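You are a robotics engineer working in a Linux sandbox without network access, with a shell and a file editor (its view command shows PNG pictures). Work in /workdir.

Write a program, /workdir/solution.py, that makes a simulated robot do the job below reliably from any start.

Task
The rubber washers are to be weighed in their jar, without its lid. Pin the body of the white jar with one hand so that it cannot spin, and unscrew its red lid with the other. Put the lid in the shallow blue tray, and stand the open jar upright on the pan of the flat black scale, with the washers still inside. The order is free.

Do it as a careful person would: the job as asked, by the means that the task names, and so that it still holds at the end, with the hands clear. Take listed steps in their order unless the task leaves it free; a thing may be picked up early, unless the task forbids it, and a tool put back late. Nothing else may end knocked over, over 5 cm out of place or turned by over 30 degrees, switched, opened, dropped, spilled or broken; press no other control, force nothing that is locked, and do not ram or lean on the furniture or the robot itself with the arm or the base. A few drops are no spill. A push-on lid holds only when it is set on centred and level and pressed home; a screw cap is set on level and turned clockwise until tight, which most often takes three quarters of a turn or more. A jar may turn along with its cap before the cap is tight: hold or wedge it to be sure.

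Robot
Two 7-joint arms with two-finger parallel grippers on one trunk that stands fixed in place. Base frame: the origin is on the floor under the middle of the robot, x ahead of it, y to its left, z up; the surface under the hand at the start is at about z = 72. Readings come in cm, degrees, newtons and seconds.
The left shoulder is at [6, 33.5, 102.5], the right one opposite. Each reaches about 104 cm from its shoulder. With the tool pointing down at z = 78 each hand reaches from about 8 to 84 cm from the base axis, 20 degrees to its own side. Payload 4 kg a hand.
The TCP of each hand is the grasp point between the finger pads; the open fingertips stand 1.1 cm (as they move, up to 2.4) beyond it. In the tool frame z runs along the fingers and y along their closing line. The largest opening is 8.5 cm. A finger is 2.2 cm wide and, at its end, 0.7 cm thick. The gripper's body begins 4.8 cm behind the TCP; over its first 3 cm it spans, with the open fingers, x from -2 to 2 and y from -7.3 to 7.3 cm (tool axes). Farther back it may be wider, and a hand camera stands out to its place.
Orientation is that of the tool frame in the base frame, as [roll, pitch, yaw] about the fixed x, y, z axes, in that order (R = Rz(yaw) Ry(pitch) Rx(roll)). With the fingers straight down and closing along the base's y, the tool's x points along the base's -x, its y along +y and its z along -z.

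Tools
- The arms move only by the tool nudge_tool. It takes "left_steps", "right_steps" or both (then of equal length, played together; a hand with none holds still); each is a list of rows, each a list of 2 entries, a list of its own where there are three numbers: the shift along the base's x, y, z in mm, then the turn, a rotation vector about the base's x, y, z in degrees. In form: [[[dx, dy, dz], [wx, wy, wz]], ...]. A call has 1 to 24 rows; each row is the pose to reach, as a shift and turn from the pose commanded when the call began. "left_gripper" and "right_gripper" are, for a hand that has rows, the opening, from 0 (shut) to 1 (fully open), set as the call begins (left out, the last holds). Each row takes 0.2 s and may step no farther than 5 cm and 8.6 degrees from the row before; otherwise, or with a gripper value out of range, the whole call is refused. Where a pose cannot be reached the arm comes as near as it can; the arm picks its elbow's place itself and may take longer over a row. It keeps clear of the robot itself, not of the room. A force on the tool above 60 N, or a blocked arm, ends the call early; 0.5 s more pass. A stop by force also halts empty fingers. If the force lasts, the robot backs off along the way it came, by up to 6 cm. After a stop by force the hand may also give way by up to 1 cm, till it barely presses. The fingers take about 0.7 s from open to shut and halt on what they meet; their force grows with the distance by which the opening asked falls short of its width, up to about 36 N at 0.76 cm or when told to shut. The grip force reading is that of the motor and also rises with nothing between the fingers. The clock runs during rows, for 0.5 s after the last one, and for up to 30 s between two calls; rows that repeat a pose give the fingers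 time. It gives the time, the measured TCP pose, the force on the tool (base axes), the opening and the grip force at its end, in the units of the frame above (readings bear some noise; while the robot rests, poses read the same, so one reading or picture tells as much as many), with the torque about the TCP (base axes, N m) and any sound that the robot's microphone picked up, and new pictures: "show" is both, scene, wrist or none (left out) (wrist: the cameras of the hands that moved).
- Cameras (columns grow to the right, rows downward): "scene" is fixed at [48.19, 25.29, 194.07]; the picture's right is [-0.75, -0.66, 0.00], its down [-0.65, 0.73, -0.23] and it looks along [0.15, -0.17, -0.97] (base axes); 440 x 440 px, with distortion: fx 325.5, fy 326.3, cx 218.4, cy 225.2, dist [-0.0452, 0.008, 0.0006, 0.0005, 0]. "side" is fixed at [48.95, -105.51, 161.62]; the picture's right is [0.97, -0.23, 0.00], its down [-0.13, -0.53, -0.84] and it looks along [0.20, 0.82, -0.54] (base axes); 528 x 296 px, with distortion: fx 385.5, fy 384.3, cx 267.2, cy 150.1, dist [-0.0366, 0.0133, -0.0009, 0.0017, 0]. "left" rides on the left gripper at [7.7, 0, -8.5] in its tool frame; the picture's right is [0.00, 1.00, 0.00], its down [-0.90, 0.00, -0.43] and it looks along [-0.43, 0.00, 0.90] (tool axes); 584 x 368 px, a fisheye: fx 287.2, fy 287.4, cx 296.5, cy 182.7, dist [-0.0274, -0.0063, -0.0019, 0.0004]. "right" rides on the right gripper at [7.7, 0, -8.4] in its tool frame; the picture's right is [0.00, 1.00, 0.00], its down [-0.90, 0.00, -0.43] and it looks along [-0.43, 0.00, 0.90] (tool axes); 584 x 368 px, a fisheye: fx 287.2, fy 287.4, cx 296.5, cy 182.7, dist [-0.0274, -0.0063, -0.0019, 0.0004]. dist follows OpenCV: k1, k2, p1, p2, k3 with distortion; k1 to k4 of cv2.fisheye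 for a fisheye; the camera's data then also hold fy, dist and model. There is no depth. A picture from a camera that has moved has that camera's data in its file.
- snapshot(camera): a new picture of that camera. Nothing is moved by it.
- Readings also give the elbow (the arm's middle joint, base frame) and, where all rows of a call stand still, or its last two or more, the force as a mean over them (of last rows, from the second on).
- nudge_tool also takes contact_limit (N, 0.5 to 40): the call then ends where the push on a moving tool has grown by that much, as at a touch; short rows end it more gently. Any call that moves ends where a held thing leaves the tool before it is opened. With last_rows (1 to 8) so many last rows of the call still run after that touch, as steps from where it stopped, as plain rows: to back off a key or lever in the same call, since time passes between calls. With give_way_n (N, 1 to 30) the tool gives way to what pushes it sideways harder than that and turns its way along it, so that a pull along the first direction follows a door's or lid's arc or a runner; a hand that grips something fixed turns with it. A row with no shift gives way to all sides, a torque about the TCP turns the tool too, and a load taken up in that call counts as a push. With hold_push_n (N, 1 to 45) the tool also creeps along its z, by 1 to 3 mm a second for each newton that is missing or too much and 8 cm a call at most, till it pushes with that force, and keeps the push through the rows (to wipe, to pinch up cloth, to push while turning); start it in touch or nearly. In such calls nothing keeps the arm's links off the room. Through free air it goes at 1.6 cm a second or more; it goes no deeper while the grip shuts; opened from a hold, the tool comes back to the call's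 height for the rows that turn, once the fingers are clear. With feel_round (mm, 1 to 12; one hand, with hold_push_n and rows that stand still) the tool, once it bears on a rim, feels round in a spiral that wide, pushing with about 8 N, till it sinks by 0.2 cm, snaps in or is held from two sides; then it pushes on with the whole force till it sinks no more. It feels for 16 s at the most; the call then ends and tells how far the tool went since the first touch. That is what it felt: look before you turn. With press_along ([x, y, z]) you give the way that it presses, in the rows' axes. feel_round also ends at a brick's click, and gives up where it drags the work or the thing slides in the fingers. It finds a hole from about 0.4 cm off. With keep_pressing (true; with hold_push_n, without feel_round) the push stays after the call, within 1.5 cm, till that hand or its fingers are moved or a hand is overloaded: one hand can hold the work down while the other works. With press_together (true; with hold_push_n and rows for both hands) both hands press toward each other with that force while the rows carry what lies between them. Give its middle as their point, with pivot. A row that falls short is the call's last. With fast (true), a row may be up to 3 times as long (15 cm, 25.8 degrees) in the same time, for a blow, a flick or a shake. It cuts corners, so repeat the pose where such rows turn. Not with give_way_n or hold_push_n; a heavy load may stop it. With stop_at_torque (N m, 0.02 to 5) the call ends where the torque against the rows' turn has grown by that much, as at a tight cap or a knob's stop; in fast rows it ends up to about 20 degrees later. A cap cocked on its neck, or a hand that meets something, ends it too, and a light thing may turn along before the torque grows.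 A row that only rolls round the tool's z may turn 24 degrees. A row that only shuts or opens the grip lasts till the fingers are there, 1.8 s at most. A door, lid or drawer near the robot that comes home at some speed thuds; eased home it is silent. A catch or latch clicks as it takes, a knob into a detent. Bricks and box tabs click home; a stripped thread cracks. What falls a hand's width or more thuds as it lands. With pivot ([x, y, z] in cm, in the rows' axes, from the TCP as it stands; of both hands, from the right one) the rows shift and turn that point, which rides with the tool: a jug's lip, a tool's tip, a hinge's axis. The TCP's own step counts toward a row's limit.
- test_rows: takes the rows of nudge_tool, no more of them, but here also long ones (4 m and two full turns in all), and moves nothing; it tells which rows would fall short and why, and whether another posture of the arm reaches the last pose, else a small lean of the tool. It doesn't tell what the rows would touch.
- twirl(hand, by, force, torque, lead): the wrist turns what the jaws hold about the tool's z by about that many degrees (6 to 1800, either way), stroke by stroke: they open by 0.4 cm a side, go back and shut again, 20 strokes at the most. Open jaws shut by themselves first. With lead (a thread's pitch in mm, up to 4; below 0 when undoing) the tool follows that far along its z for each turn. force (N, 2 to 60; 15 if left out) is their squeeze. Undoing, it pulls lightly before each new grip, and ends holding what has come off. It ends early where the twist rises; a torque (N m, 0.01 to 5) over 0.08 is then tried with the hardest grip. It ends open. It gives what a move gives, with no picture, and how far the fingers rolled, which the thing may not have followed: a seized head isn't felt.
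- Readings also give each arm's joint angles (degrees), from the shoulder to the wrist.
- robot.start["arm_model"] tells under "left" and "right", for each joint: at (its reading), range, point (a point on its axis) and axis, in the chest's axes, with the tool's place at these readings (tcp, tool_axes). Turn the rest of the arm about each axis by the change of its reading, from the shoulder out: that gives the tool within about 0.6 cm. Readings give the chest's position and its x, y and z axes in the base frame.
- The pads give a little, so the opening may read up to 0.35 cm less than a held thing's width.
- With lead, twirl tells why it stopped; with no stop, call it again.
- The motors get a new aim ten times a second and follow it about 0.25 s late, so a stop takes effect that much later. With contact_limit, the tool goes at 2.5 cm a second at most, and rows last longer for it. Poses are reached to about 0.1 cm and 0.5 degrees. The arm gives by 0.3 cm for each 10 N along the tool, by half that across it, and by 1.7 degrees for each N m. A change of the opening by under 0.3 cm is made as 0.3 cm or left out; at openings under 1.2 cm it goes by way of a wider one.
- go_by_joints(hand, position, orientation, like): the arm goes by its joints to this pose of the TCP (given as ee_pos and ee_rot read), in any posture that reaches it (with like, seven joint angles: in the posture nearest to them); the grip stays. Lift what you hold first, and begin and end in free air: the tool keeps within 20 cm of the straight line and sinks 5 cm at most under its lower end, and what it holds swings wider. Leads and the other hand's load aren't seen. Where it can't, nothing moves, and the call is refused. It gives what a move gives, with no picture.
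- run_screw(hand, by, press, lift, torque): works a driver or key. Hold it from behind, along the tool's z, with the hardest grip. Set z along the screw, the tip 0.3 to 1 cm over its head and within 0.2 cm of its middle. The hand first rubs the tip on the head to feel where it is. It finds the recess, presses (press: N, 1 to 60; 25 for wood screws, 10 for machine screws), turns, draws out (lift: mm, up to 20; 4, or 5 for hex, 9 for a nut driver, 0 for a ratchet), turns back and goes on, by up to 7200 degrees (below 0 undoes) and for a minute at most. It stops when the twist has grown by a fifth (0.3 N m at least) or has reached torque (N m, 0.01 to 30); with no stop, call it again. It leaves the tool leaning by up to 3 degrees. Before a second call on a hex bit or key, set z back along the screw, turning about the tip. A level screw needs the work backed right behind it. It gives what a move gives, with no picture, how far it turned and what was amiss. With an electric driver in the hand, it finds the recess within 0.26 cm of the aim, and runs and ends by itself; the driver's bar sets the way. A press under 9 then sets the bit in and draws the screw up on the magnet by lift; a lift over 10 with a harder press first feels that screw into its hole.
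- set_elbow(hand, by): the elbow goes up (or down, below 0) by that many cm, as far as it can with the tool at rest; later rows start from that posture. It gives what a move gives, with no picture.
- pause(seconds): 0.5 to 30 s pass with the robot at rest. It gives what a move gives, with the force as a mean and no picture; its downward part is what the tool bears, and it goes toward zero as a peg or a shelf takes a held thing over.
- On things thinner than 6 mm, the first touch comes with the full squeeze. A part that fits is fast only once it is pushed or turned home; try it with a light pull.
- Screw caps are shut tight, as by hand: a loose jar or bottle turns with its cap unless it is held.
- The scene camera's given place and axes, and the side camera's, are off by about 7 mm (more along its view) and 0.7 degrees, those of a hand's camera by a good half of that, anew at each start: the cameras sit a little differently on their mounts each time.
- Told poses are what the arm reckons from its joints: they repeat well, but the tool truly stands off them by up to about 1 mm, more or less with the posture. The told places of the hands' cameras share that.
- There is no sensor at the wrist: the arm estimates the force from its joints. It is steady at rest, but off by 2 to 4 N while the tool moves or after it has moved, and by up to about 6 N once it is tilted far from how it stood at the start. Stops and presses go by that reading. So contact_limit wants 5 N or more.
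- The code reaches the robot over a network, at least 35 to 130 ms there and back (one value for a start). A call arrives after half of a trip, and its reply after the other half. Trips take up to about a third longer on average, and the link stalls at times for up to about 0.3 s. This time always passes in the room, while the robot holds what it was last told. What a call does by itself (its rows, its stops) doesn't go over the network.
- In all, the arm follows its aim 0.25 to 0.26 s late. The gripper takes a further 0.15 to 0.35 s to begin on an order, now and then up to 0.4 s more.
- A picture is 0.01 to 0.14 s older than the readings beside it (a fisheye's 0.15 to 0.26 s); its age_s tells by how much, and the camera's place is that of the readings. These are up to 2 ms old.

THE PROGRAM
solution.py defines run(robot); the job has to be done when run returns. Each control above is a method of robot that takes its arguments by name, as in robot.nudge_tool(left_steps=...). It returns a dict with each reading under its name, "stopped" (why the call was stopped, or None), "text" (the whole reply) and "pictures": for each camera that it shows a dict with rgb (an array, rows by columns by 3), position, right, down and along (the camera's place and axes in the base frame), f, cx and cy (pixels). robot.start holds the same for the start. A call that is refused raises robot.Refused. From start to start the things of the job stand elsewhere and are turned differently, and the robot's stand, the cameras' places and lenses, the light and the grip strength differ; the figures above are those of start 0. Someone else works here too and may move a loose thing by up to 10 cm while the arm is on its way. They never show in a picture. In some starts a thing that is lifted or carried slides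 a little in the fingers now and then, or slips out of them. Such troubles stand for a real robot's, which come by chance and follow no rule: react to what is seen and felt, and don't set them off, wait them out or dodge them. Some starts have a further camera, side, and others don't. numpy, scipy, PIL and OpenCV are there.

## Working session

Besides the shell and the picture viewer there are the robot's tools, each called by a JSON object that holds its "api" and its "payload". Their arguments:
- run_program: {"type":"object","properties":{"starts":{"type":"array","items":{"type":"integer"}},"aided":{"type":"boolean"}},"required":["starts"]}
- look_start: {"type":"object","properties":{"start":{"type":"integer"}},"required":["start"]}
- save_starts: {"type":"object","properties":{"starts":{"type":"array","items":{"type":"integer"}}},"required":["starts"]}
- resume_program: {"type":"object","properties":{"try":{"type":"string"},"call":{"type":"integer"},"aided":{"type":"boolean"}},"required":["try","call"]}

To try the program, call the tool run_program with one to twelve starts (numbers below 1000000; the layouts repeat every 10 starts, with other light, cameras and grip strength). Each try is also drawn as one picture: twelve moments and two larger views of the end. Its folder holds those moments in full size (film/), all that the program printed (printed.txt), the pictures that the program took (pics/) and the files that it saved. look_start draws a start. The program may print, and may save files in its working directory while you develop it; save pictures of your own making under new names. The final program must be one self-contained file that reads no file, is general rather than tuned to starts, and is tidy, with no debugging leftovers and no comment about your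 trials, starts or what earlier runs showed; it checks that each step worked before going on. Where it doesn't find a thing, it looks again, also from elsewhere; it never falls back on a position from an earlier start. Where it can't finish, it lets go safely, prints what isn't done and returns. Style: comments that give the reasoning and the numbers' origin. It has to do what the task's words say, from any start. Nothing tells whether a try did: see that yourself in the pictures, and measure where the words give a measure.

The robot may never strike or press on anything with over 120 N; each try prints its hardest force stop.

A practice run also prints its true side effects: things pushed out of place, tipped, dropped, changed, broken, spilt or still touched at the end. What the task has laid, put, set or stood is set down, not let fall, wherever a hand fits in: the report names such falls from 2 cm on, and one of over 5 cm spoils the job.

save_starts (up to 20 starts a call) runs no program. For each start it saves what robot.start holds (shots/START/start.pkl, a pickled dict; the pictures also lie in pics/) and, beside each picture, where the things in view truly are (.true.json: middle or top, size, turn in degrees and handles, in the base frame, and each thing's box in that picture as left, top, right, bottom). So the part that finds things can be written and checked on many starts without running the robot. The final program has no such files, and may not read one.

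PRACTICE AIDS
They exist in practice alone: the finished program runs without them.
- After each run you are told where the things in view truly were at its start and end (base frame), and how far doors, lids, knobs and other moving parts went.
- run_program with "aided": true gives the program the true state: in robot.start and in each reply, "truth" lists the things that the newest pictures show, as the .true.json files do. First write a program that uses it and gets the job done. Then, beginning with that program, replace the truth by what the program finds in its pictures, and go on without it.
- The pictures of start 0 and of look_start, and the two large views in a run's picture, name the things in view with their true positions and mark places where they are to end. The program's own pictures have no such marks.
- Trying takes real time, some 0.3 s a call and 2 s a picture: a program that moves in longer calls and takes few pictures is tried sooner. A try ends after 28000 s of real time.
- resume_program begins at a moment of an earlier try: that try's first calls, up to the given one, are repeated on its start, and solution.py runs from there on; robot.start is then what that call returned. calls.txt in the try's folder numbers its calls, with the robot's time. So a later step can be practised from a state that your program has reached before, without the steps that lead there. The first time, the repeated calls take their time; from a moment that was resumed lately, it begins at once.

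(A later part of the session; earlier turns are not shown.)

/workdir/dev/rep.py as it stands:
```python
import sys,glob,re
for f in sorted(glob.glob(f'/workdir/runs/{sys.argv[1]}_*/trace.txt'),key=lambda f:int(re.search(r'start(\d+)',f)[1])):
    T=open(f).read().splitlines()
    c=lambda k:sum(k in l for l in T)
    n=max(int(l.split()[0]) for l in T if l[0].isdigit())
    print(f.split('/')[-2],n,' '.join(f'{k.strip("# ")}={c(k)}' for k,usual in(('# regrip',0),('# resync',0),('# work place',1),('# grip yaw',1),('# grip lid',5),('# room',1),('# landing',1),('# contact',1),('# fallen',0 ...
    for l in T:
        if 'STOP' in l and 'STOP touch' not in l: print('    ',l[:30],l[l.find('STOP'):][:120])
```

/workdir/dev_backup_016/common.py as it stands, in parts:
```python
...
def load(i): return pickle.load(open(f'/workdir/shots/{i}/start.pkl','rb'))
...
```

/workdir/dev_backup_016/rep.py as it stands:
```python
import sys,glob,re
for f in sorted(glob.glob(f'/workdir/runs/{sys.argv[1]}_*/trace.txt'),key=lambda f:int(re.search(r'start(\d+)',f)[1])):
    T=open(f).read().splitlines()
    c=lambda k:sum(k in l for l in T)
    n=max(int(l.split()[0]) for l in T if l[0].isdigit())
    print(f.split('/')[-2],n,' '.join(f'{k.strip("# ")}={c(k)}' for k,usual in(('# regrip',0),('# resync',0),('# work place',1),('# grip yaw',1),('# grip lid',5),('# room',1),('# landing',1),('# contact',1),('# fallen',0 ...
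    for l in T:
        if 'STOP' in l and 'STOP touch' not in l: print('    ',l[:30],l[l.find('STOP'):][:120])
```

{"api": "run_program", "payload": {"starts": [21,22,24,25,26,27], "aided": true}}

```text
start 21: the program ran to its end; ended at 214 s after 139 calls; force stops 0; side effects: none; picture: runs/017_start21/film.png
truly, at the start (base frame, cm): washer jar middle [59.0, 5.0, 76.0], turned -70.0 degrees; washer jar lid middle [59.0, 5.0, 79.5], turned -70.0 degrees; stock tray middle [57.5, 50.0, 73.7], turned 89.0 degrees; kitchen scale pan top [75.8, -26.0, 83.8], turned -90.0 degrees; kitchen scale tare button middle [65.4, -31.5, 83.9], slid to -0.0 (shut 0.0, open 0.2); brass tap handle middle [48.4, -15.1, 73.0], turned to 0.0 degrees (shut 0.0, open 90.0); brass tap middle [44.3, -15.2, 73.4], turned -91.0 degrees; kitchen scale middle [74.0, -26.0, 82.9], turned -90.0 degrees; wooden footstool middle [75.8, -26.5, 77.0], turned -55.0 degrees; round-knob tap handle middle [50.5, 35.1, 73.7], turned to 0.0 degrees (shut 0.0, open 90.0); round-knob tap middle [51.1, 39.4, 73.7], turned 171.0 degrees
truly, at the end (base frame, cm): washer jar middle [75.8, -25.7, 87.8], turned -123.0 degrees; washer jar lid middle [53.2, 59.6, 73.1], turned -88.0 degrees; stock tray middle [57.5, 50.0, 73.7], turned 89.0 degrees; kitchen scale pan top [75.8, -26.0, 83.8], turned -90.0 degrees; brass tap handle middle [48.4, -15.1, 73.0], turned to 0.0 degrees (shut 0.0, open 90.0); brass tap middle [44.3, -15.2, 73.4], turned -91.0 degrees; kitchen scale tare button middle [65.4, -31.5, 83.9], slid to -0.0 (shut 0.0, open 0.2); kitchen scale middle [74.0, -26.0, 82.9], turned -90.0 degrees; rubber washer middle [74.8, -27.2, 84.3], turned -123.0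 degrees; wooden footstool middle [75.8, -26.5, 77.0], turned -55.0 degrees; ball valve middle [51.3, 49.0, 74.1], turned -180.0 degrees; ball valve handle middle [51.3, 46.0, 73.3], turned to 0.0 degrees (shut 0.0, open 90.0); round-knob tap middle [51.0, 39.4, 73.7], turned 172.0 degrees; round-knob tap handle middle [50.6, 35.1, 73.7], turned to 0.0 degrees (shut 0.0, open 90.0); white cement pack middle [83.8, -5.5, 75.0]; black-lever tap handle middle [60.3, 47.3, 73.2], turned to 0.0 degrees (shut 0.0, open 90.0)
truly, parts that move: kitchen scale tare button slides from 0 (shut) to 2 (open) mm: -0 at the start, -0 to -0 on the way, -0 at the end; brass tap handle turns from 0 (shut) to 90 (open) degrees: 0 at the start, 0 to 0 on the way, 0 at the end; round-knob tap handle turns from 0 (shut) to 90 (open) degrees: 0 at the start, 0 to 0 on the way, 0 at the end; ball valve handle turns from 0 (shut) to 90 (open) degrees: 0 at the start, 0 to 0 on the way, 0 at the end; black-lever tap handle turns from 0 (shut) to 90 (open) degrees: 0 at the start, 0 to 0 on the way, 0 at the end; tee-handled tap handle turns from 0 (shut) to 90 (open) degrees: 0 at the start, 0 to 0 on the way, 0 at the end
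The lid lies in the tray, and the open jar stands on the scale.

start 22: the program ran to its end; ended at 227 s after 153 calls; force stops 0; side effects: none; picture: runs/017_start22/film.png
truly, at the start (base frame, cm): washer jar middle [64.0, -5.0, 76.0], turned -70.0 degrees; washer jar lid middle [64.0, -5.0, 79.5], turned -70.0 degrees; stock tray middle [55.5, 22.8, 73.7], turned 170.0 degrees; kitchen scale pan top [80.8, -36.0, 83.8], turned -90.0 degrees; brass tap middle [49.3, -25.2, 73.4], turned -91.0 degrees; brass tap handle middle [53.4, -25.1, 73.0], turned to 0.0 degrees (shut 0.0, open 90.0); kitchen scale tare button middle [70.4, -41.5, 83.9], slid to -0.0 (shut 0.0, open 0.2); ball valve middle [55.4, 16.5, 74.1], turned -99.0 degrees; ball valve handle middle [58.4, 16.0, 73.3], turned to 0.0 degrees (shut 0.0, open 90.0); kitchen scale middle [79.0, -36.0, 82.9], turned -90.0 degrees; black-lever tap handle middle [58.6, 25.1, 73.2], turned to 0.0 degrees (shut 0.0, open 90.0); black-lever tap middle [56.2, 29.1, 73.6], turned -127.0 degrees; round-knob tap middle [64.9, 14.7, 73.7], turned -108.0 degrees
truly, at the end (base frame, cm): washer jar middle [80.9, -36.1, 87.8], turned -131.0 degrees; washer jar lid middle [45.6, 20.0, 73.1], turned 180.0 degrees; stock tray middle [55.5, 22.8, 73.7], turned 170.0 degrees; kitchen scale pan top [80.8, -36.0, 83.8], turned -90.0 degrees; brass tap handle middle [53.4, -25.1, 73.0], turned to 0.0 degrees (shut 0.0, open 90.0); brass tap middle [49.3, -25.2, 73.4], turned -91.0 degrees; kitchen scale tare button middle [70.4, -41.5, 83.9], slid to -0.0 (shut 0.0, open 0.2); kitchen scale middle [79.0, -36.0, 82.9], turned -90.0 degrees; rubber washer middle [79.7, -37.4, 84.3],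 turned -131.0 degrees; rubber washer middle [82.3, -37.2, 84.3], turned -131.0 degrees; wooden footstool middle [80.8, -36.5, 77.0], turned -55.0 degrees; white cement pack middle [88.8, -15.5, 75.0]; ball valve middle [55.4, 16.5, 74.1], turned -99.0 degrees; black-lever tap middle [56.2, 29.1, 73.6], turned -127.0 degrees; black-lever tap handle middle [58.6, 25.1, 73.2], turned to 0.0 degrees (shut 0.0, open 90.0); ball valve handle middle [58.4, 16.0, 73.3], turned to 0.0 degrees (shut 0.0, open 90.0)
truly, parts that move: brass tap handle turns from 0 (shut) to 90 (open) degrees: 0 at the start, 0 to 0 on the way, 0 at the end; kitchen scale tare button slides from 0 (shut) to 2 (open) mm: -0 at the start, -0 to -0 on the way, -0 at the end; ball valve handle turns from 0 (shut) to 90 (open) degrees: 0 at the start, 0 to 0 on the way, 0 at the end; black-lever tap handle turns from 0 (shut) to 90 (open) degrees: 0 at the start, 0 to 0 on the way, 0 at the end; tee-handled tap handle turns from 0 (shut) to 90 (open) degrees: 0 at the start, 0 to 0 on the way, 0 at the end; round-knob tap handle turns from 0 (shut) to 90 (open) degrees: 0 at the start, 0 to 0 on the way, 0 at the end
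The lid lies in the tray, and the open jar stands on the scale.

start 24: the program ran to its end; ended at 226 s after 151 calls; force stops 0; side effects: none; picture: runs/017_start24/film.png
truly, at the start (base frame, cm): washer jar middle [64.0, 0.0, 76.0], turned -70.0 degrees; washer jar lid middle [64.0, 0.0, 79.5], turned -70.0 degrees; stock tray middle [69.7, 30.4, 73.7], turned -91.0 degrees; kitchen scale pan top [80.8, -31.0, 83.8], turned -90.0 degrees; brass tap middle [49.3, -20.2, 73.4], turned -91.0 degrees; brass tap handle middle [53.4, -20.1, 73.0], turned to 0.0 degrees (shut 0.0, open 90.0); black-lever tap middle [63.3, 30.1, 73.6], turned -28.0 degrees; kitchen scale tare button middle [70.4, -36.5, 83.9], slid to -0.0 (shut 0.0, open 0.2); black-lever tap handle middle [66.9, 33.1, 73.2], turned to 0.0 degrees (shut 0.0, open 90.0)
truly, at the end (base frame, cm): washer jar middle [80.6, -30.4, 87.8], turned -127.0 degrees; washer jar lid middle [74.4, 20.4, 73.1], turned -119.0 degrees; stock tray middle [69.7, 30.4, 73.7], turned -91.0 degrees; kitchen scale pan top [80.8, -31.0, 83.8], turned -90.0 degrees; brass tap handle middle [53.4, -20.1, 73.0], turned to 0.0 degrees (shut 0.0, open 90.0); brass tap middle [49.3, -20.2, 73.4], turned -91.0 degrees; kitchen scale tare button middle [70.4, -36.5, 83.9], slid to -0.0 (shut 0.0, open 0.2); kitchen scale middle [79.0, -31.0, 82.9], turned -90.0 degrees; rubber washer middle [79.5, -31.8, 84.3], turned -127.0 degrees; rubber washer middle [82.1, -31.4, 84.3], turned -127.0 degrees; wooden footstool middle [80.8, -31.5, 77.0], turned -55.0 degrees; black-lever tap middle [63.4, 30.1, 73.6], turned -28.0 degrees; white cement pack middle [88.8, -10.5, 75.0]; black-lever tap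 handle middle [66.9, 33.1, 73.2], turned to 0.0 degrees (shut 0.0, open 90.0); tee-handled tap middle [63.5, 41.4, 73.8], turned -37.0 degrees; tee-handled tap handle middle [65.8, 44.8, 73.5], turned to 0.0 degrees (shut 0.0, open 90.0)
truly, parts that move: brass tap handle turns from 0 (shut) to 90 (open) degrees: 0 at the start, 0 to 0 on the way, 0 at the end; kitchen scale tare button slides from 0 (shut) to 2 (open) mm: -0 at the start, -0 to -0 on the way, -0 at the end; black-lever tap handle turns from 0 (shut) to 90 (open) degrees: 0 at the start, 0 to 0 on the way, 0 at the end; tee-handled tap handle turns from 0 (shut) to 90 (open) degrees: 0 at the start, 0 to 0 on the way, 0 at the end; ball valve handle turns from 0 (shut) to 90 (open) degrees: 0 at the start, 0 to 0 on the way, 0 at the end; round-knob tap handle turns from 0 (shut) to 90 (open) degrees: 0 at the start, 0 to 0 on the way, 0 at the end; angle valve handle turns from 0 (shut) to 90 (open) degrees: 0 at the start, 0 to 0 on the way, 0 at the end
The lid lies in the tray, and the open jar stands on the scale.

start 25: the program ran to its end; ended at 202 s after 137 calls; force stops 0; side effects: none; picture: runs/017_start25/film.png
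truly, at the start (base frame, cm): washer jar middle [64.0, 0.0, 76.0], turned -70.0 degrees; washer jar lid middle [64.0, 0.0, 79.5], turned -70.0 degrees; stock tray middle [63.2, 40.2, 73.7], turned -113.0 degrees; kitchen scale pan top [80.8, -31.0, 83.8], turned -90.0 degrees; black-lever tap middle [57.2, 42.3, 73.6], turned -49.0 degrees; black-lever tap handle middle [61.6, 43.7, 73.2], turned to 0.0 degrees (shut 0.0, open 90.0); ball valve middle [69.4, 38.7, 74.1], turned -22.0 degrees; brass tap middle [49.3, -20.2, 73.4], turned -91.0 degrees; brass tap handle middle [53.4, -20.1, 73.0], turned to 0.0 degrees (shut 0.0, open 90.0); ball valve handle middle [70.5, 41.5, 73.3], turned to 0.0 degrees (shut 0.0, open 90.0); tee-handled tap middle [61.4, 52.7, 73.8], turned -58.0 degrees; kitchen scale tare button middle [70.4, -36.5, 83.9], slid to -0.0 (shut 0.0, open 0.2); tee-handled tap handle middle [64.8, 55.0, 73.5], turned to 0.0 degrees (shut 0.0, open 90.0)
truly, at the end (base frame, cm): washer jar middle [80.7, -30.8, 87.8], turned -127.0 degrees; washer jar lid middle [63.7, 30.1, 73.1], turned -147.0 degrees; stock tray middle [63.2, 40.2, 73.7], turned -113.0 degrees; kitchen scale pan top [80.8, -31.0, 83.8], turned -90.0 degrees; brass tap handle middle [53.4, -20.1, 73.0], turned to 0.0 degrees (shut 0.0, open 90.0); brass tap middle [49.3, -20.2, 73.4], turned -91.0 degrees; kitchen scale tare button middle [70.4, -36.5, 83.9], slid to -0.0 (shut 0.0, open 0.2); kitchen scale middle [79.0, -31.0, 82.9], turned -90.0 degrees; rubber washer middle [79.6, -32.3, 84.3], turned -127.0 degrees; rubber washer middle [82.2, -31.9, 84.3], turned -127.0 degrees; wooden footstool middle [80.8, -31.5, 77.0], turned -55.0 degrees; black-lever tap middle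 [57.2, 42.3, 73.6], turned -49.0 degrees; white cement pack middle [88.8, -10.5, 75.0]; black-lever tap handle middle [61.6, 43.7, 73.2], turned to 0.0 degrees (shut 0.0, open 90.0); tee-handled tap middle [61.4, 52.7, 73.8], turned -58.0 degrees; ball valve middle [69.4, 38.7, 74.1], turned -22.0 degrees
truly, parts that move: black-lever tap handle turns from 0 (shut) to 90 (open) degrees: 0 at the start, 0 to 0 on the way, 0 at the end; brass tap handle turns from 0 (shut) to 90 (open) degrees: 0 at the start, 0 to 0 on the way, 0 at the end; ball valve handle turns from 0 (shut) to 90 (open) degrees: 0 at the start, 0 to 0 on the way, -0 at the end; kitchen scale tare button slides from 0 (shut) to 2 (open) mm: -0 at the start, -0 to -0 on the way, -0 at the end; tee-handled tap handle turns from 0 (shut) to 90 (open) degrees: 0 at the start, 0 to 0 on the way, 0 at the end; round-knob tap handle turns from 0 (shut) to 90 (open) degrees: 0 at the start, 0 to 0 on the way, 0 at the end
The lid lies in the tray, and the open jar stands on the scale.

start 26: the program ran to its end; ended at 208 s after 137 calls; force stops 0; side effects: none; picture: runs/017_start26/film.png
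truly, at the start (base frame, cm): washer jar middle [64.0, 0.0, 76.0], turned -70.0 degrees; washer jar lid middle [64.0, 0.0, 79.5], turned -70.0 degrees; stock tray middle [70.4, 36.8, 73.7], turned 175.0 degrees; kitchen scale pan top [80.8, -31.0, 83.8], turned -90.0 degrees; brass tap middle [49.3, -20.2, 73.4], turned -91.0 degrees; ball valve middle [71.0, 30.5, 74.1], turned -94.0 degrees; brass tap handle middle [53.4, -20.1, 73.0], turned to 0.0 degrees (shut 0.0, open 90.0); ball valve handle middle [74.0, 30.3, 73.3], turned to 0.0 degrees (shut 0.0, open 90.0); black-lever tap handle middle [73.3, 39.4, 73.2], turned to 0.0 degrees (shut 0.0, open 90.0); black-lever tap middle [70.5, 43.2, 73.6], turned -121.0 degrees; kitchen scale tare button middle [70.4, -36.5, 83.9], slid to -0.0 (shut 0.0, open 0.2); round-knob tap middle [80.6, 29.7, 73.7], turned -103.0 degrees
truly, at the end (base frame, cm): washer jar middle [80.7, -30.8, 87.8], turned -128.0 degrees; washer jar lid middle [60.9, 33.5, 73.1], turned -138.0 degrees; stock tray middle [70.4, 36.8, 73.7], turned 175.0 degrees; kitchen scale pan top [80.8, -31.0, 83.8], turned -90.0 degrees; brass tap handle middle [53.4, -20.1, 73.0], turned to 0.0 degrees (shut 0.0, open 90.0); brass tap middle [49.3, -20.2, 73.4], turned -91.0 degrees; kitchen scale tare button middle [70.4, -36.5, 83.9], slid to -0.0 (shut 0.0, open 0.2); kitchen scale middle [79.0, -31.0, 82.9], turned -90.0 degrees; rubber washer middle [79.6, -32.2, 84.3], turned -128.0 degrees; rubber washer middle [82.1, -31.9, 84.3], turned -128.0 degrees; wooden footstool middle [80.8, -31.5, 77.0], turned -55.0 degrees; white cement pack middle [88.8, -10.5, 75.0]; ball valve middle [70.9, 30.5, 74.1], turned -94.0 degrees; black-lever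 tap middle [70.5, 43.2, 73.6], turned -121.0 degrees; black-lever tap handle middle [73.3, 39.4, 73.2], turned to 0.0 degrees (shut 0.0, open 90.0); ball valve handle middle [74.0, 30.3, 73.3], turned to -0.0 degrees (shut 0.0, open 90.0)
truly, parts that move: brass tap handle turns from 0 (shut) to 90 (open) degrees: 0 at the start, 0 to 0 on the way, 0 at the end; ball valve handle turns from 0 (shut) to 90 (open) degrees: 0 at the start, 0 to 0 on the way, -0 at the end; black-lever tap handle turns from 0 (shut) to 90 (open) degrees: 0 at the start, 0 to 0 on the way, 0 at the end; kitchen scale tare button slides from 0 (shut) to 2 (open) mm: -0 at the start, -0 to -0 on the way, -0 at the end; round-knob tap handle turns from 0 (shut) to 90 (open) degrees: 0 at the start, 0 to 0 on the way, 0 at the end; tee-handled tap handle turns from 0 (shut) to 90 (open) degrees: 0 at the start, 0 to 0 on the way, 0 at the end
The lid lies in the tray, and the open jar stands on the scale.

start 27: the program ran to its end; ended at 255 s after 174 calls; force stops 0; side effects: none; picture: runs/017_start27/film.png
truly, at the start (base frame, cm): washer jar middle [64.0, 5.0, 76.0], turned -70.0 degrees; washer jar lid middle [64.0, 5.0, 79.5], turned -70.0 degrees; stock tray middle [58.0, 36.3, 73.7], turned -5.0 degrees; kitchen scale pan top [80.8, -26.0, 83.8], turned -90.0 degrees; black-lever tap middle [57.9, 29.9, 73.6], turned 59.0 degrees; brass tap middle [49.3, -15.2, 73.4], turned -91.0 degrees; tee-handled tap middle [46.6, 30.7, 73.8], turned 50.0 degrees; kitchen scale tare button middle [70.4, -31.5, 83.9], slid to -0.0 (shut 0.0, open 0.2); brass tap handle middle [53.4, -15.1, 73.0], turned to 0.0 degrees (shut 0.0, open 90.0); black-lever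 tap handle middle [55.1, 33.7, 73.2], turned to 0.0 degrees (shut 0.0, open 90.0); tee-handled tap handle middle [43.4, 33.3, 73.5], turned to 0.0 degrees (shut 0.0, open 90.0); ball valve middle [57.5, 42.6, 74.1], turned 86.0 degrees; ball valve handle middle [54.5, 42.8, 73.3], turned to 0.0 degrees (shut 0.0, open 90.0); round-knob tap middle [47.9, 43.5, 73.7], turned 77.0 degrees; round-knob tap handle middle [43.6, 44.3, 73.7], turned to 0.0 degrees (shut 0.0, open 90.0); kitchen scale middle [79.0, -26.0, 82.9], turned -90.0 degrees
truly, at the end (base frame, cm): washer jar middle [80.7, -25.5, 87.8], turned -124.0 degrees; washer jar lid middle [68.2, 40.4, 73.1], turned 159.0 degrees; stock tray middle [58.1, 36.7, 73.7], turned -4.0 degrees; kitchen scale pan top [80.8, -26.0, 83.8], turned -90.0 degrees; brass tap handle middle [53.4, -15.1, 73.0], turned to 0.0 degrees (shut 0.0, open 90.0); brass tap middle [49.3, -15.2, 73.4], turned -91.0 degrees; kitchen scale tare button middle [70.4, -31.5, 83.9], slid to -0.0 (shut 0.0, open 0.2); rubber washer middle [79.1, -24.7, 84.3], turned -124.0 degrees; kitchen scale middle [79.0, -26.0, 82.9], turned -90.0 degrees; rubber washer middle [81.6, -24.0, 84.3], turned -124.0 degrees; rubber washer middle [79.7, -27.0, 84.3], turned -124.0 degrees; rubber washer middle [82.2, -26.5, 84.3], turned -124.0 degrees; wooden footstool middle [80.8, -26.5, 77.0], turned -55.0 degrees; tee-handled tap middle [46.8, 31.0, 73.8], turned 50.0 degrees; tee-handled tap handle middle [43.5, 33.5, 73.5], turned to 0.0 degrees (shut 0.0, open 90.0); round-knob tap middle [47.9, 43.8, 73.7], turned 78.0 degrees
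truly, parts that move: kitchen scale tare button slides from 0 (shut) to 2 (open) mm: -0 at the start, -0 to -0 on the way, -0 at the end; brass tap handle turns from 0 (shut) to 90 (open) degrees: 0 at the start, 0 to 0 on the way, 0 at the end; black-lever tap handle turns from 0 (shut) to 90 (open) degrees: 0 at the start, 0 to 0 on the way, 0 at the end; tee-handled tap handle turns from 0 (shut) to 90 (open) degrees: 0 at the start, 0 to 0 on the way, 0 at the end; ball valve handle turns from 0 (shut) to 90 (open) degrees: 0 at the start, 0 to 0 on the way, 0 at the end; round-knob tap handle turns from 0 (shut) to 90 (open) degrees: 0 at the start, 0 to 0 on the way, 0 at the end
The lid lies in the tray, and the open jar stands on the scale.
```

```bash
cd /workdir/dev; python3 rep.py 017; for k in 21 22 24 25 26 27; do echo == $k; grep -h "# pinned\|# fallen\|# grip lid\|# landing\|# contact\|# resync" ../runs/017_start$k/trace.txt | cut -c1-110 | awk '!/grip lid.* 0.00$/'; grep "TRUE washer jar lid" ../runs/017_start$k/trace.txt | awk '$NF>3' | head -3; done
```

```text
017_start21 135 grip lid=6 fallen=1 ['True [0.03, -0.08, 7.98]', 'True [0.03, -0.1, 7.98]'] OK
017_start22 149 work place=3 grip lid=6 fallen=1 ['True [-0.02, -0.11, 8.21]', 'True [-0.0, -0.12, 8.2]'] OK
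017_start24 147 grip lid=6 room=2 landing=2 ['True [-0.11, 0.14, 7.9]'] OK
017_start25 133 grip lid=6 ['True [0.04, -0.22, 7.9]'] OK
017_start26 133 grip lid=6 ['True [-0.03, -0.15, 7.97]'] OK
017_start27 170 grip lid=6 room=2 landing=2 fallen=1 ['True [-0.04, 0.15, 8.0]', 'True [-0.06, 0.17, 8.0]', 'True [-0.05, 0.17, 8.0]'] OK
== 21
  # pinned [59.0, 4.98, 80.37] [-0.0, -0.01, 1.0] 0.97
  # grip lid [59.0, 5.09, 80.6] 0.99 0.65
  # contact -0.14
  # fallen [58.45, 35.21, 76.62] [-0.18, 0.4, 0.9] 0.00
  # grip lid [58.44, 35.16, 76.57] 1.00 -0.10
  # landing 0.84 0.16
      TRUE washer jar lid [58.6, 34.8, 75.9] -140.0 26
      TRUE washer jar lid [58.6, 34.8, 79.0] -140.0 26
== 22
  # pinned [52.1, -5.87, 80.9] [-0.01, -0.01, 1.0] 0.97
  # pinned [52.1, -5.88, 80.9] [-0.0, -0.01, 1.0] 0.97
  # pinned [48.06, -13.89, 80.39] [-0.01, -0.01, 1.0] 0.97
  # grip lid [48.08, -13.9, 80.59] 0.96 0.65
  # contact -0.06
  # fallen [57.39, 14.06, 75.69] [0.38, -0.32, 0.87] 100.00
  # grip lid [57.36, 14.11, 75.69] 0.99 -0.10
  # landing 0.79 0.20
      TRUE washer jar lid [57.1, 14.3, 75.0] -148.0 30
      TRUE washer jar lid [57.1, 14.3, 79.0] -148.0 30
== 24
  # pinned [54.03, -2.0, 80.72] [0.01, -0.01, 1.0] 0.97
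  # grip lid [54.06, -1.91, 80.93] 0.96 0.65
  # grip lid [54.39, -0.88, 81.4] 0.99 0.33
  # landing 0.93 0.03
  # landing 0.98 0.01
  # contact -0.08
      TRUE washer jar lid [54.3, -1.2, 80.7] -154.0 18
      TRUE washer jar lid [54.3, -1.7, 80.7] -160.0 16
      TRUE washer jar lid [54.3, -1.7, 81.3] -160.0 16
== 25
  # pinned [55.96, 2.09, 80.27] [0.0, 0.0, 1.0] 0.96
  # grip lid [55.96, 1.98, 80.62] 0.97 0.65
  # grip lid [55.52, 1.16, 81.42] 0.99 0.33
  # landing 0.91 0.09
  # contact 0.01
      TRUE washer jar lid [55.6, 1.2, 80.7] -147.0 7
      TRUE washer jar lid [55.7, 1.0, 81.2] -147.0 7
      TRUE washer jar lid [55.8, 1.0, 83.7] -147.0 7
== 26
  # pinned [55.06, 6.03, 80.41] [-0.0, -0.0, 1.0] 0.97
  # grip lid [55.03, 6.13, 80.67] 0.97 0.65
  # grip lid [53.87, 7.04, 81.12] 0.97 0.33
  # landing 0.91 0.08
  # contact -0.15
      TRUE washer jar lid [54.1, 6.8, 80.3] -148.0 19
      TRUE washer jar lid [54.2, 6.6, 80.5] -147.0 21
      TRUE washer jar lid [54.2, 6.6, 81.1] -147.0 21
== 27
  # pinned [57.03, 3.08, 80.34] [0.0, -0.01, 1.0] 0.99
  # grip lid [56.95, 3.03, 80.57] 1.00 0.65
  # contact -0.10
  # fallen [63.14, 20.47, 75.78] [-0.06, -0.7, 0.71] 130.00
  # grip lid [63.17, 20.54, 75.86] 0.99 -0.10
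  # landing 1.00 0.00
  # landing 0.88 0.11
      TRUE washer jar lid [63.3, 21.0, 75.4] -158.0 45
      TRUE washer jar lid [63.3, 21.1, 79.1] -159.0 45
      TRUE washer jar lid [64.2, 24.4, 78.4] -158.0 45
```

View /workdir/runs/017_start27/film.png

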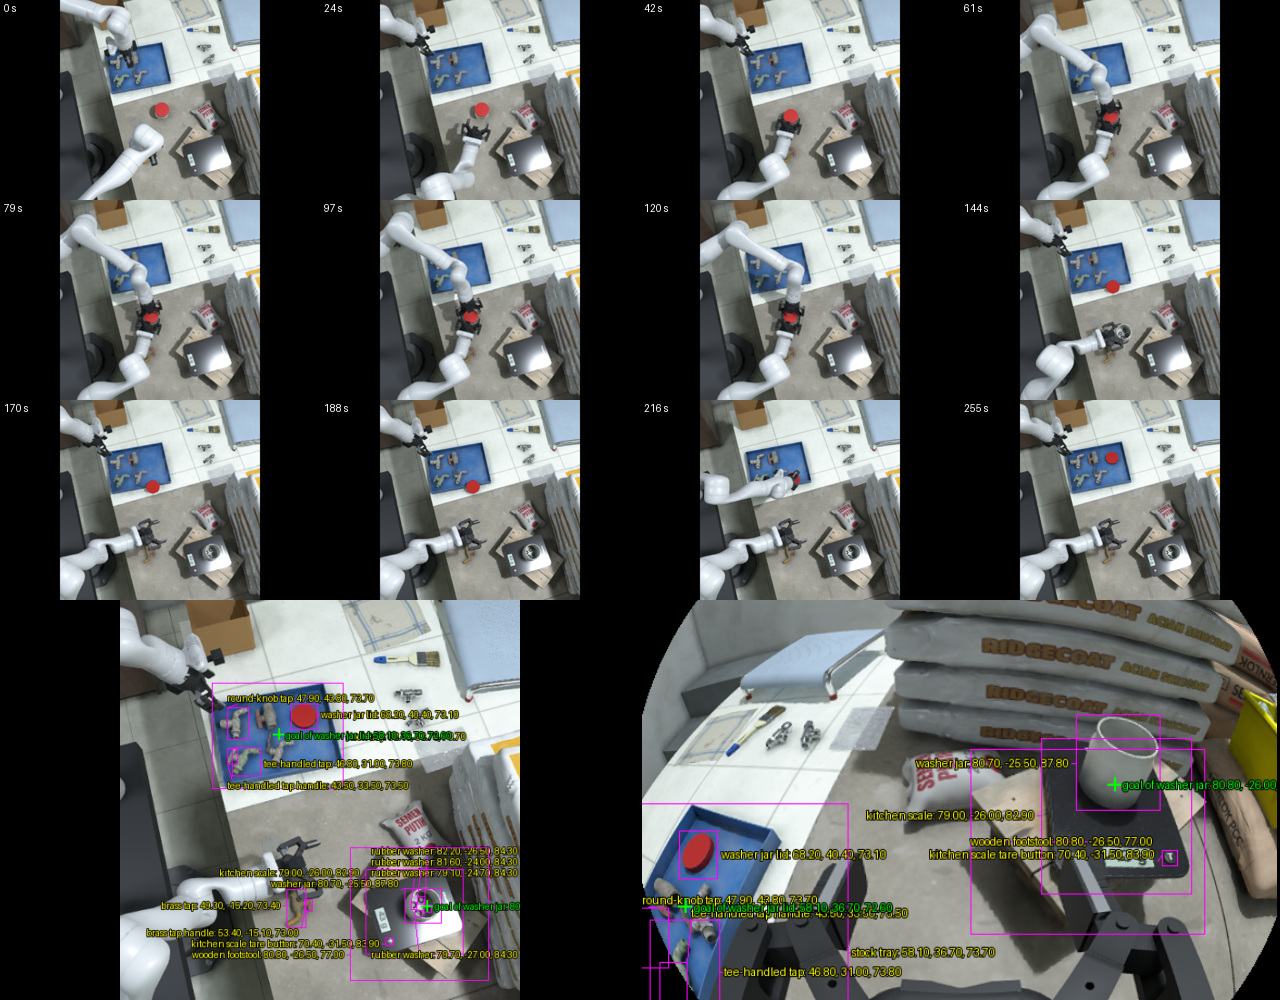

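```bash
cd /workdir; grep -n -A32 "# fallen" runs/017_start27/trace.txt | cut -c1-230; echo; grep -n -B4 -A22 -m1 "# landing" runs/017_start24/trace.txt | cut -c1-170
```

```text
174:  # fallen [63.14, 20.47, 75.78] [-0.06, -0.7, 0.71] 130.00
175-133 199.4 l 21 [62.54, 14.18, 82.23] [149.4, -8.6, 125.5] F [-1.1, 0.8, 0.2] w 8.53 0 q [42, 50, 14, 82, 28, 48, -175] 
176-134 200.6 l 3 [62.96, 19.01, 77.33] [149.5, -8.6, 125.3] F [-1.3, 0.5, -0.4] w 8.53 0 q [44, 54, 25, 89, 19, 35, -168] 
177-  # grip lid [63.17, 20.54, 75.86] 0.99 -0.10
178-137 203.6 l 6 [63.16, 20.46, 75.9] [149.5, -8.6, 125.3] F [1.0, -0.7, 1.0] w 8.53 0 q [47, 57, 33, 90, 8, 31, -159] 
179-138 205.5 l 1 [63.15, 20.46, 75.95] [149.5, -8.6, 125.3] F [0.9, -0.8, 1.1] w 7.92 38 q [47, 57, 32, 90, 8, 31, -159] 
180-  # lid place [68.05, 39.73, 73.94]
181-139 206.9 l 4 [63.21, 20.52, 79.65] [149.5, -8.6, 125.3] F [-0.7, -0.2, 0.5] w 7.92 0 q [48, 54, 36, 90, 4, 34, -154] 
182-      TRUE washer jar lid [63.3, 21.1, 79.1] -159.0 45
183-  # landing 1.00 0.00
184-142 210.6 l 24 [64.03, 23.85, 78.97] [149.7, -8.5, 125.3] F [-0.3, -0.3, 0.2] w 7.92 38 q [45, 54, 35, 92, 4, 31, -151] STOP touch
185-      TRUE washer jar lid [64.2, 24.4, 78.4] -158.0 45
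186-      TRUE stock tray [58.1, 36.6, 73.7] -4.0 0
187-143 211.9 l 24 [64.03, 23.76, 78.88] [149.6, -8.4, 125.4] F [0.3, -0.1, 1.2] w 7.92 37 q [45, 54, 35, 92, 4, 31, -151] STOP touch
188-144 213.4 l 24 [63.94, 23.74, 78.84] [149.6, -8.5, 125.3] F [0.1, -0.3, 1.7] w 7.92 38 q [45, 54, 35, 92, 4, 31, -151] STOP touch
189-145 214.2 l 1 [63.98, 23.85, 78.91] [149.6, -8.4, 125.4] F [-0.4, 0.1, 1.2] w 7.92 38 q [45, 54, 36, 92, 4, 30, -151] 
190-  # tray [57.05, 36.5, 75.54, 174.76] 0.63 0.74
191-149 217.7 l 5 [63.97, 23.88, 92.16] [149.6, -8.5, 125.3] F [-1.5, 0.2, 0.4] w 7.92 37 q [47, 42, 39, 86, 6, 46, -145] 
192-      TRUE washer jar lid [64.1, 24.4, 91.6] -159.0 45
193-150 223.1 l 24 [45.54, 34.73, 107.21] [-176.6, -22.4, 11.9] F [0.6, 0.0, 0.7] w 7.92 37 q [21, -3, 16, 109, 13, 54, -24] 
194-      TRUE washer jar lid [46.1, 34.9, 106.7] 96.0 48
195-151 224.1 l 2 [44.0, 35.62, 108.48] [179.6, -25.0, 3.4] F [0.0, 0.3, 0.3] w 7.92 38 q [20, -9, 21, 112, 5, 51, -4] 
196-      TRUE washer jar lid [44.6, 35.7, 107.9] 87.0 50
197-  # tray [58.15, 36.69, 75.54, 175.65] 0.65 0.77
198-  # room 8.15
199-  # lid place [68.15, 40.44, 73.94]
200-154 230.0 l 19 [68.12, 40.45, 79.72] [179.6, 25.1, 79.6] F [-0.4, 0.2, -0.3] w 7.92 36 q [-11, 66, 19, 47, -39, 84, -49] 
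201-      TRUE washer jar lid [68.2, 40.4, 78.9] 159.0 3
202-  # landing 0.88 0.11
203-157 233.7 l 10 [68.07, 40.45, 74.72] [179.7, 25.1, 80.0] F [0.8, 0.8, 0.7] w 7.92 36 q [-11, 70, 18, 48, -40, 80, -47] 
204-      TRUE washer jar lid [68.1, 40.4, 74.0] 159.0 3
205-158 236.7 l 16 [68.12, 40.47, 74.04] [179.7, 25.3, 79.9] F [1.4, 0.6, 2.4] w 7.92 37 q [-12, 71, 18, 48, -40, 80, -47] STOP touch
206-      TRUE washer jar lid [68.1, 40.4, 73.3] 159.0 2

151-      TRUE washer jar lid [59.8, 7.9, 83.7] -160.0 16
152-  # lid place [79.23, 12.91, 74.03]
153-100 150.2 l 11 [79.24, 12.92, 79.67] [179.7, 24.9, 119.8] F [-0.3, -2.6, 1.9] w 8.05 39 q [13, 66, 15, 48, -40, 57, -109] 
154-      TRUE washer jar lid [79.5, 12.4, 79.2] -99.0 0
155:  # landing 0.93 0.03
156-103 153.5 l 10 [79.21, 12.91, 77.1] [179.6, 24.9, 119.6] F [0.2, -0.5, 2.4] w 8.05 39 q [12, 68, 14, 49, -41, 55, -107] STOP touch
157-      TRUE washer jar lid [79.5, 12.4, 76.6] -99.0 1
158-104 155.0 l 24 [79.29, 12.93, 77.09] [179.6, 24.9, 119.6] F [0.2, -0.1, 1.5] w 8.05 39 q [12, 68, 14, 48, -41, 55, -107] STOP touch
159-105 156.7 l 24 [79.26, 12.9, 77.09] [179.6, 24.9, 119.7] F [-0.7, -0.7, 1.3] w 8.05 39 q [12, 67, 14, 49, -41, 54, -107] STOP touch
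160-106 157.4 l 1 [79.27, 12.91, 77.09] [179.6, 24.9, 119.8] F [-0.3, -1.0, 0.5] w 8.05 38 q [12, 68, 14, 49, -41, 55, -107] 
161-  # tray [67.5, 29.3, 75.63, 88.22] 0.59 0.80
162-110 161.8 l 6 [79.28, 12.84, 92.14] [179.7, 24.9, 119.8] F [0.6, -1.4, 1.2] w 8.05 39 q [12, 59, 17, 39, -37, 71, -117] 
163-      TRUE washer jar lid [79.6, 12.4, 91.6] -99.0 0
164-111 166.3 l 20 [54.5, 30.11, 109.94] [-179.9, -25.2, -3.9] F [-0.5, -0.5, 0.6] w 8.05 38 q [12, 6, 11, 96, -2, 53, 3] 
165-      TRUE washer jar lid [54.6, 30.1, 109.2] 124.0 51
166-      TRUE washer jar lid [54.6, 30.0, 109.2] 124.0 50
167-  # tray [70.05, 30.38, 75.63, 88.63] 0.82 0.79
168-  # room 8.50
169-  # lid place [74.3, 20.88, 74.03]
170-114 172.3 l 19 [74.34, 20.89, 79.78] [179.8, 24.9, 99.5] F [-0.6, -0.6, 0.9] w 8.05 39 q [4, 64, 14, 52, -41, 67, -81] 
171-      TRUE washer jar lid [74.5, 20.3, 79.2] -119.0 0
172-  # landing 0.98 0.01
173-117 176.0 l 10 [74.3, 20.86, 74.85] [179.8, 24.9, 100.0] F [-0.4, -1.4, 0.9] w 8.05 39 q [4, 67, 13, 53, -42, 62, -79] 
174-      TRUE washer jar lid [74.4, 20.3, 74.3] -119.0 0
175-118 179.4 l 16 [74.3, 20.87, 73.96] [179.9, 24.9, 100.1] F [-0.2, -0.7, 1.6] w 8.05 39 q [4, 68, 12, 53, -42, 62, -78] STOP touch
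176-      TRUE washer jar lid [74.4, 20.3, 73.4] -119.0 0
177-119 181.1 l 8 [74.29, 20.87, 73.96] [179.9, 24.9, 100.1] F [-0.1, -0.6, 1.9] w 8.05 39 q [4, 68, 12, 53, -42, 62, -78] STOP touch
```

```bash
cd /workdir; python3 - <<'E'
import glob,pickle
tot=0
for f in sorted(glob.glob('runs/0*/log.pkl')):
    try: L=pickle.load(open(f,'rb'))
    except Exception: continue
    R=[(n,k,r) for n,k,r in L if r and 'left_grip_width' in r]
    for i,(n,k,r) in enumerate(R):
        for h in('left','right'):
            w,F=r[h+'_grip_width'],r[h+'_grip_force']
            if 7<w<8.3:
                tot+=1
                if F<25: print(f.split('/')[1],i,n,h,w,F,str(r.get('stopped'))[:60],'next',R[min(i+1,len(R)-1)][2][h+'_grip_width'],R[min(i+1,len(R)-1)][2][h+'_grip_force'],[x for x in k if 'grip' in x])
print(tot)
E
grep -h "STOP" runs/0*/trace.txt | grep -v "STOP touch" | sed 's/.*w \([0-9.]* [0-9-]*\) q.*STOP/\1/' | cut -c1-150 | sort | uniq -c | sort -rn | head -20
```

```text
      1 6.59 1 stopped in row 8 (left hand): the held thing left the tool; the commanded pose is now the measured one
      1 3.8 2 stopped in row 8 (right hand): the held thing left the tool; the commanded pose is now the measured one
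      1 2.72 0 stopped in row 8 (left hand): the held thing left the tool; the commanded pose is now the measured oneTraceback (most recent call last):
  File "<stdin>", line 6, in <module>
ValueError: not enough values to unpack (expected 3, got 2)
```

```bash
cd /workdir; cat > dev/grips.py <<'E'
import glob,pickle,sys
tot=0
for f in sorted(glob.glob('/workdir/runs/%s*/log.pkl'%sys.argv[1])):
    try: L=pickle.load(open(f,'rb'))
    except Exception: continue
    R=[e for e in L if len(e)==3 and e[2] and 'left_grip_width' in e[2]]
    for i,(n,k,r) in enumerate(R):
        for h in('left','right'):
            w,F=r[h+'_grip_width'],r[h+'_grip_force']
            if 7<w<8.3:
                tot+=1
                if F<25: print(f.split('/')[3],i,n,h,w,F,str(r.get('stopped'))[:60],'next',R[min(i+1,len(R)-1)][2][h+'_grip_width'],R[min(i+1,len(R)-1)][2][h+'_grip_force'],[x for x in k if 'grip' in x])
print(tot)
E
python3 dev/grips.py 0; grep -B6 -A6 "held thing left" runs/0*/trace.txt | cut -c1-200 | head -60
```

```text
013_start0 65 nudge_tool left 8.03 0.1 None next 8.03 35.1 []
017_start27 113 nudge_tool left 7.92 0.5 None next 7.92 37.8 []
4899
runs/013_start14/trace.txt-      TRUE washer jar lid [44.5, -8.4, 80.1] -159.0 1
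runs/013_start14/trace.txt-  # pull 0.01
runs/013_start14/trace.txt-152 245.3 l 6 [44.73, -7.86, 84.15] [-179.8, 24.8, 94.9] F [-1.2, -1.1, -0.7] w 7.76 40 q [41, 38, 7, 100, -46, 33, -94] 
runs/013_start14/trace.txt-      TRUE washer jar [44.1, -8.2, 76.0] -78.0 0
runs/013_start14/trace.txt-      TRUE washer jar lid [44.8, -8.5, 82.0] -159.0 0
runs/013_start14/trace.txt-  # pull 0.01
runs/013_start14/trace.txt:154 248.9 l 8 [50.23, 1.65, 84.14] [-179.8, 24.9, 94.8] F [-0.1, 0.5, -0.3] w 6.59 1 q [27, 38, 7, 100, -45, 39, -82] STOP stopped in row 8 (left hand): the held thing left 
runs/013_start14/trace.txt-      TRUE washer jar lid [48.0, -1.0, 74.1] -154.0 16
runs/013_start14/trace.txt-  # lid place [73.88, 21.0, 72.43] 100.00
runs/013_start14/trace.txt-      TRUE washer jar lid [47.9, -0.9, 72.8] -155.0 0
runs/013_start14/trace.txt-157 251.6 l 1 [50.24, 1.64, 84.16] [-179.8, 24.9, 94.8] F [0.1, 0.4, -0.4] w 8.5 0 q [27, 38, 7, 100, -45, 39, -82] 
runs/013_start14/trace.txt-158 253.0 l 4 [50.18, 1.67, 96.18] [-179.9, 24.9, 94.8] F [-2.9, 1.1, -2.5] w 8.5 0 q [32, 28, 13, 92, -36, 55, -96] 
runs/013_start14/trace.txt-159 257.1 l 14 [50.0, 41.95, 104.17] [-179.8, -0.2, 94.7] F [-1.1, 0.9, -0.3] w 8.5 0 q [8, 21, 28, 84, -10, 78, -74] 
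--
runs/013_start15/trace.txt-      TRUE washer jar [56.9, -0.9, 76.0] -70.0 1
runs/013_start15/trace.txt-      TRUE washer jar lid [56.8, -0.8, 80.2] -150.0 0
runs/013_start15/trace.txt-  # pull 0.02
runs/013_start15/trace.txt-71 112.6 l 6 [56.82, -1.01, 83.11] [179.9, 24.9, 94.8] F [0.1, -0.6, -0.8] w 7.92 41 q [26, 46, 6, 85, -40, 44, -90] 
runs/013_start15/trace.txt-      TRUE washer jar lid [56.8, -1.2, 81.0] -138.0 2
runs/013_start15/trace.txt-  # pull 0.01
runs/013_start15/trace.txt:73 116.3 l 8 [62.29, 8.55, 83.06] [-179.9, 24.9, 95.2] F [1.0, -0.4, 0.0] w 2.72 0 q [15, 48, 7, 80, -38, 52, -82] STOP stopped in row 8 (left hand): the held thing left the
runs/013_start15/trace.txt-      TRUE washer jar lid [62.3, 8.0, 73.2] -101.0 5
runs/013_start15/trace.txt-  # lid place [63.54, 29.6, 72.37] 80.00
runs/013_start15/trace.txt-      TRUE washer jar lid [62.2, 8.3, 72.8] -76.0 0
runs/013_start15/trace.txt-76 119.2 l 1 [62.28, 8.55, 83.05] [-179.9, 24.9, 95.1] F [0.2, -0.8, 0.3] w 8.51 0 q [15, 48, 7, 80, -38, 52, -82] 
runs/013_start15/trace.txt-77 120.8 l 5 [62.28, 8.59, 96.16] [180.0, 24.8, 95.1] F [2.2, -0.9, -0.8] w 8.51 0 q [17, 40, 10, 71, -33, 67, -92] 
runs/013_start15/trace.txt-78 124.1 l 13 [49.97, 42.15, 104.07] [179.9, 0.2, 95.2] F [0.3, -0.1, -0.3] w 8.51 0 q [4, 20, 23, 84, -8, 78, -76] 
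--
runs/014_start9/trace.txt-95 148.5 l 1 [67.38, 38.5, 81.0] [179.9, 25.0, 79.7] F [-0.9, -0.3, 0.0] w 8.53 0 q [-16, 63, 2, 51, -24, 79, -56] 
runs/014_start9/trace.txt-96 150.5 l 7 [67.39, 38.55, 99.92] [179.9, 24.9, 79.8] F [-0.3, 0.4, 1.4] w 8.53 0 q [-16, 56, 2, 31, -24, 104, -67] 
runs/014_start9/trace.txt-97 153.9 l 14 [56.84, 30.21, 108.61] [-179.6, -25.0, -4.6] F [0.4, 0.4, -1.5] w 8.53 0 q [-2, 10, -6, 93, 1, 52, 0] 
runs/014_start9/trace.txt-  # in hand [0.06, 0.02, -0.06] [0.01, 0.01, 1.0] 0.99
runs/014_start9/trace.txt-102 158.0 r 5 [53.89, -2.35, 80.9] [179.9, -67.9, 60.1] F [1.6, -1.8, -2.3] w 7.8 42 q [1, 60, -11, 124, 49, -63, 10] 
runs/014_start9/trace.txt-      TRUE washer jar [54.1, -2.0, 80.4] -68.0 2
runs/014_start9/trace.txt:103 160.2 r 12 [56.92, -11.27, 86.97] [-179.9, -67.7, 21.3] F [-0.7, -0.3, -1.9] w 3.8 2 q [12, 52, -17, 140, -6, -79, 13] STOP stopped in row 8 (right hand): the held thing 
runs/014_start9/trace.txt-      TRUE washer jar [58.2, -8.7, 76.0] -98.0 0
runs/014_start9/trace.txt-  # in hand [-0.61, -0.06, 0.94] [0.07, 0.08, 0.99] 0.25
runs/014_start9/trace.txt-106 165.2 r 1 [56.91, -11.22, 86.98] [-179.7, -67.7, 21.2] F [0.5, 0.6, -1.7] w 8.48 0 q [12, 52, -17, 140, -6, -79, 13] 
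runs/014_start9/trace.txt-107 167.0 r 10 [54.16, -12.33, 89.14] [-179.8, -67.6, 21.2] F [-0.1, 1.1, -0.7] w 8.48 0 q [0, 53, -34, 145, -11, -83, 26] 
runs/014_start9/trace.txt-    EXTRA ['right hand out of reach, approached as far as the arm can: row 6 (row 6: joint 4 at its end (1 is at the shoulder); short by 0.4 cm and 0.0 degrees)']
runs/014_start9/trace.txt-108 168.3 r 3 [54.08, -12.38, 89.46] [-179.7, -67.7, 21.2] F [-0.5, -1.3, -0.3] w 8.48 0 q [-8, 59, -48, 145, -14, -86, 38] 
```

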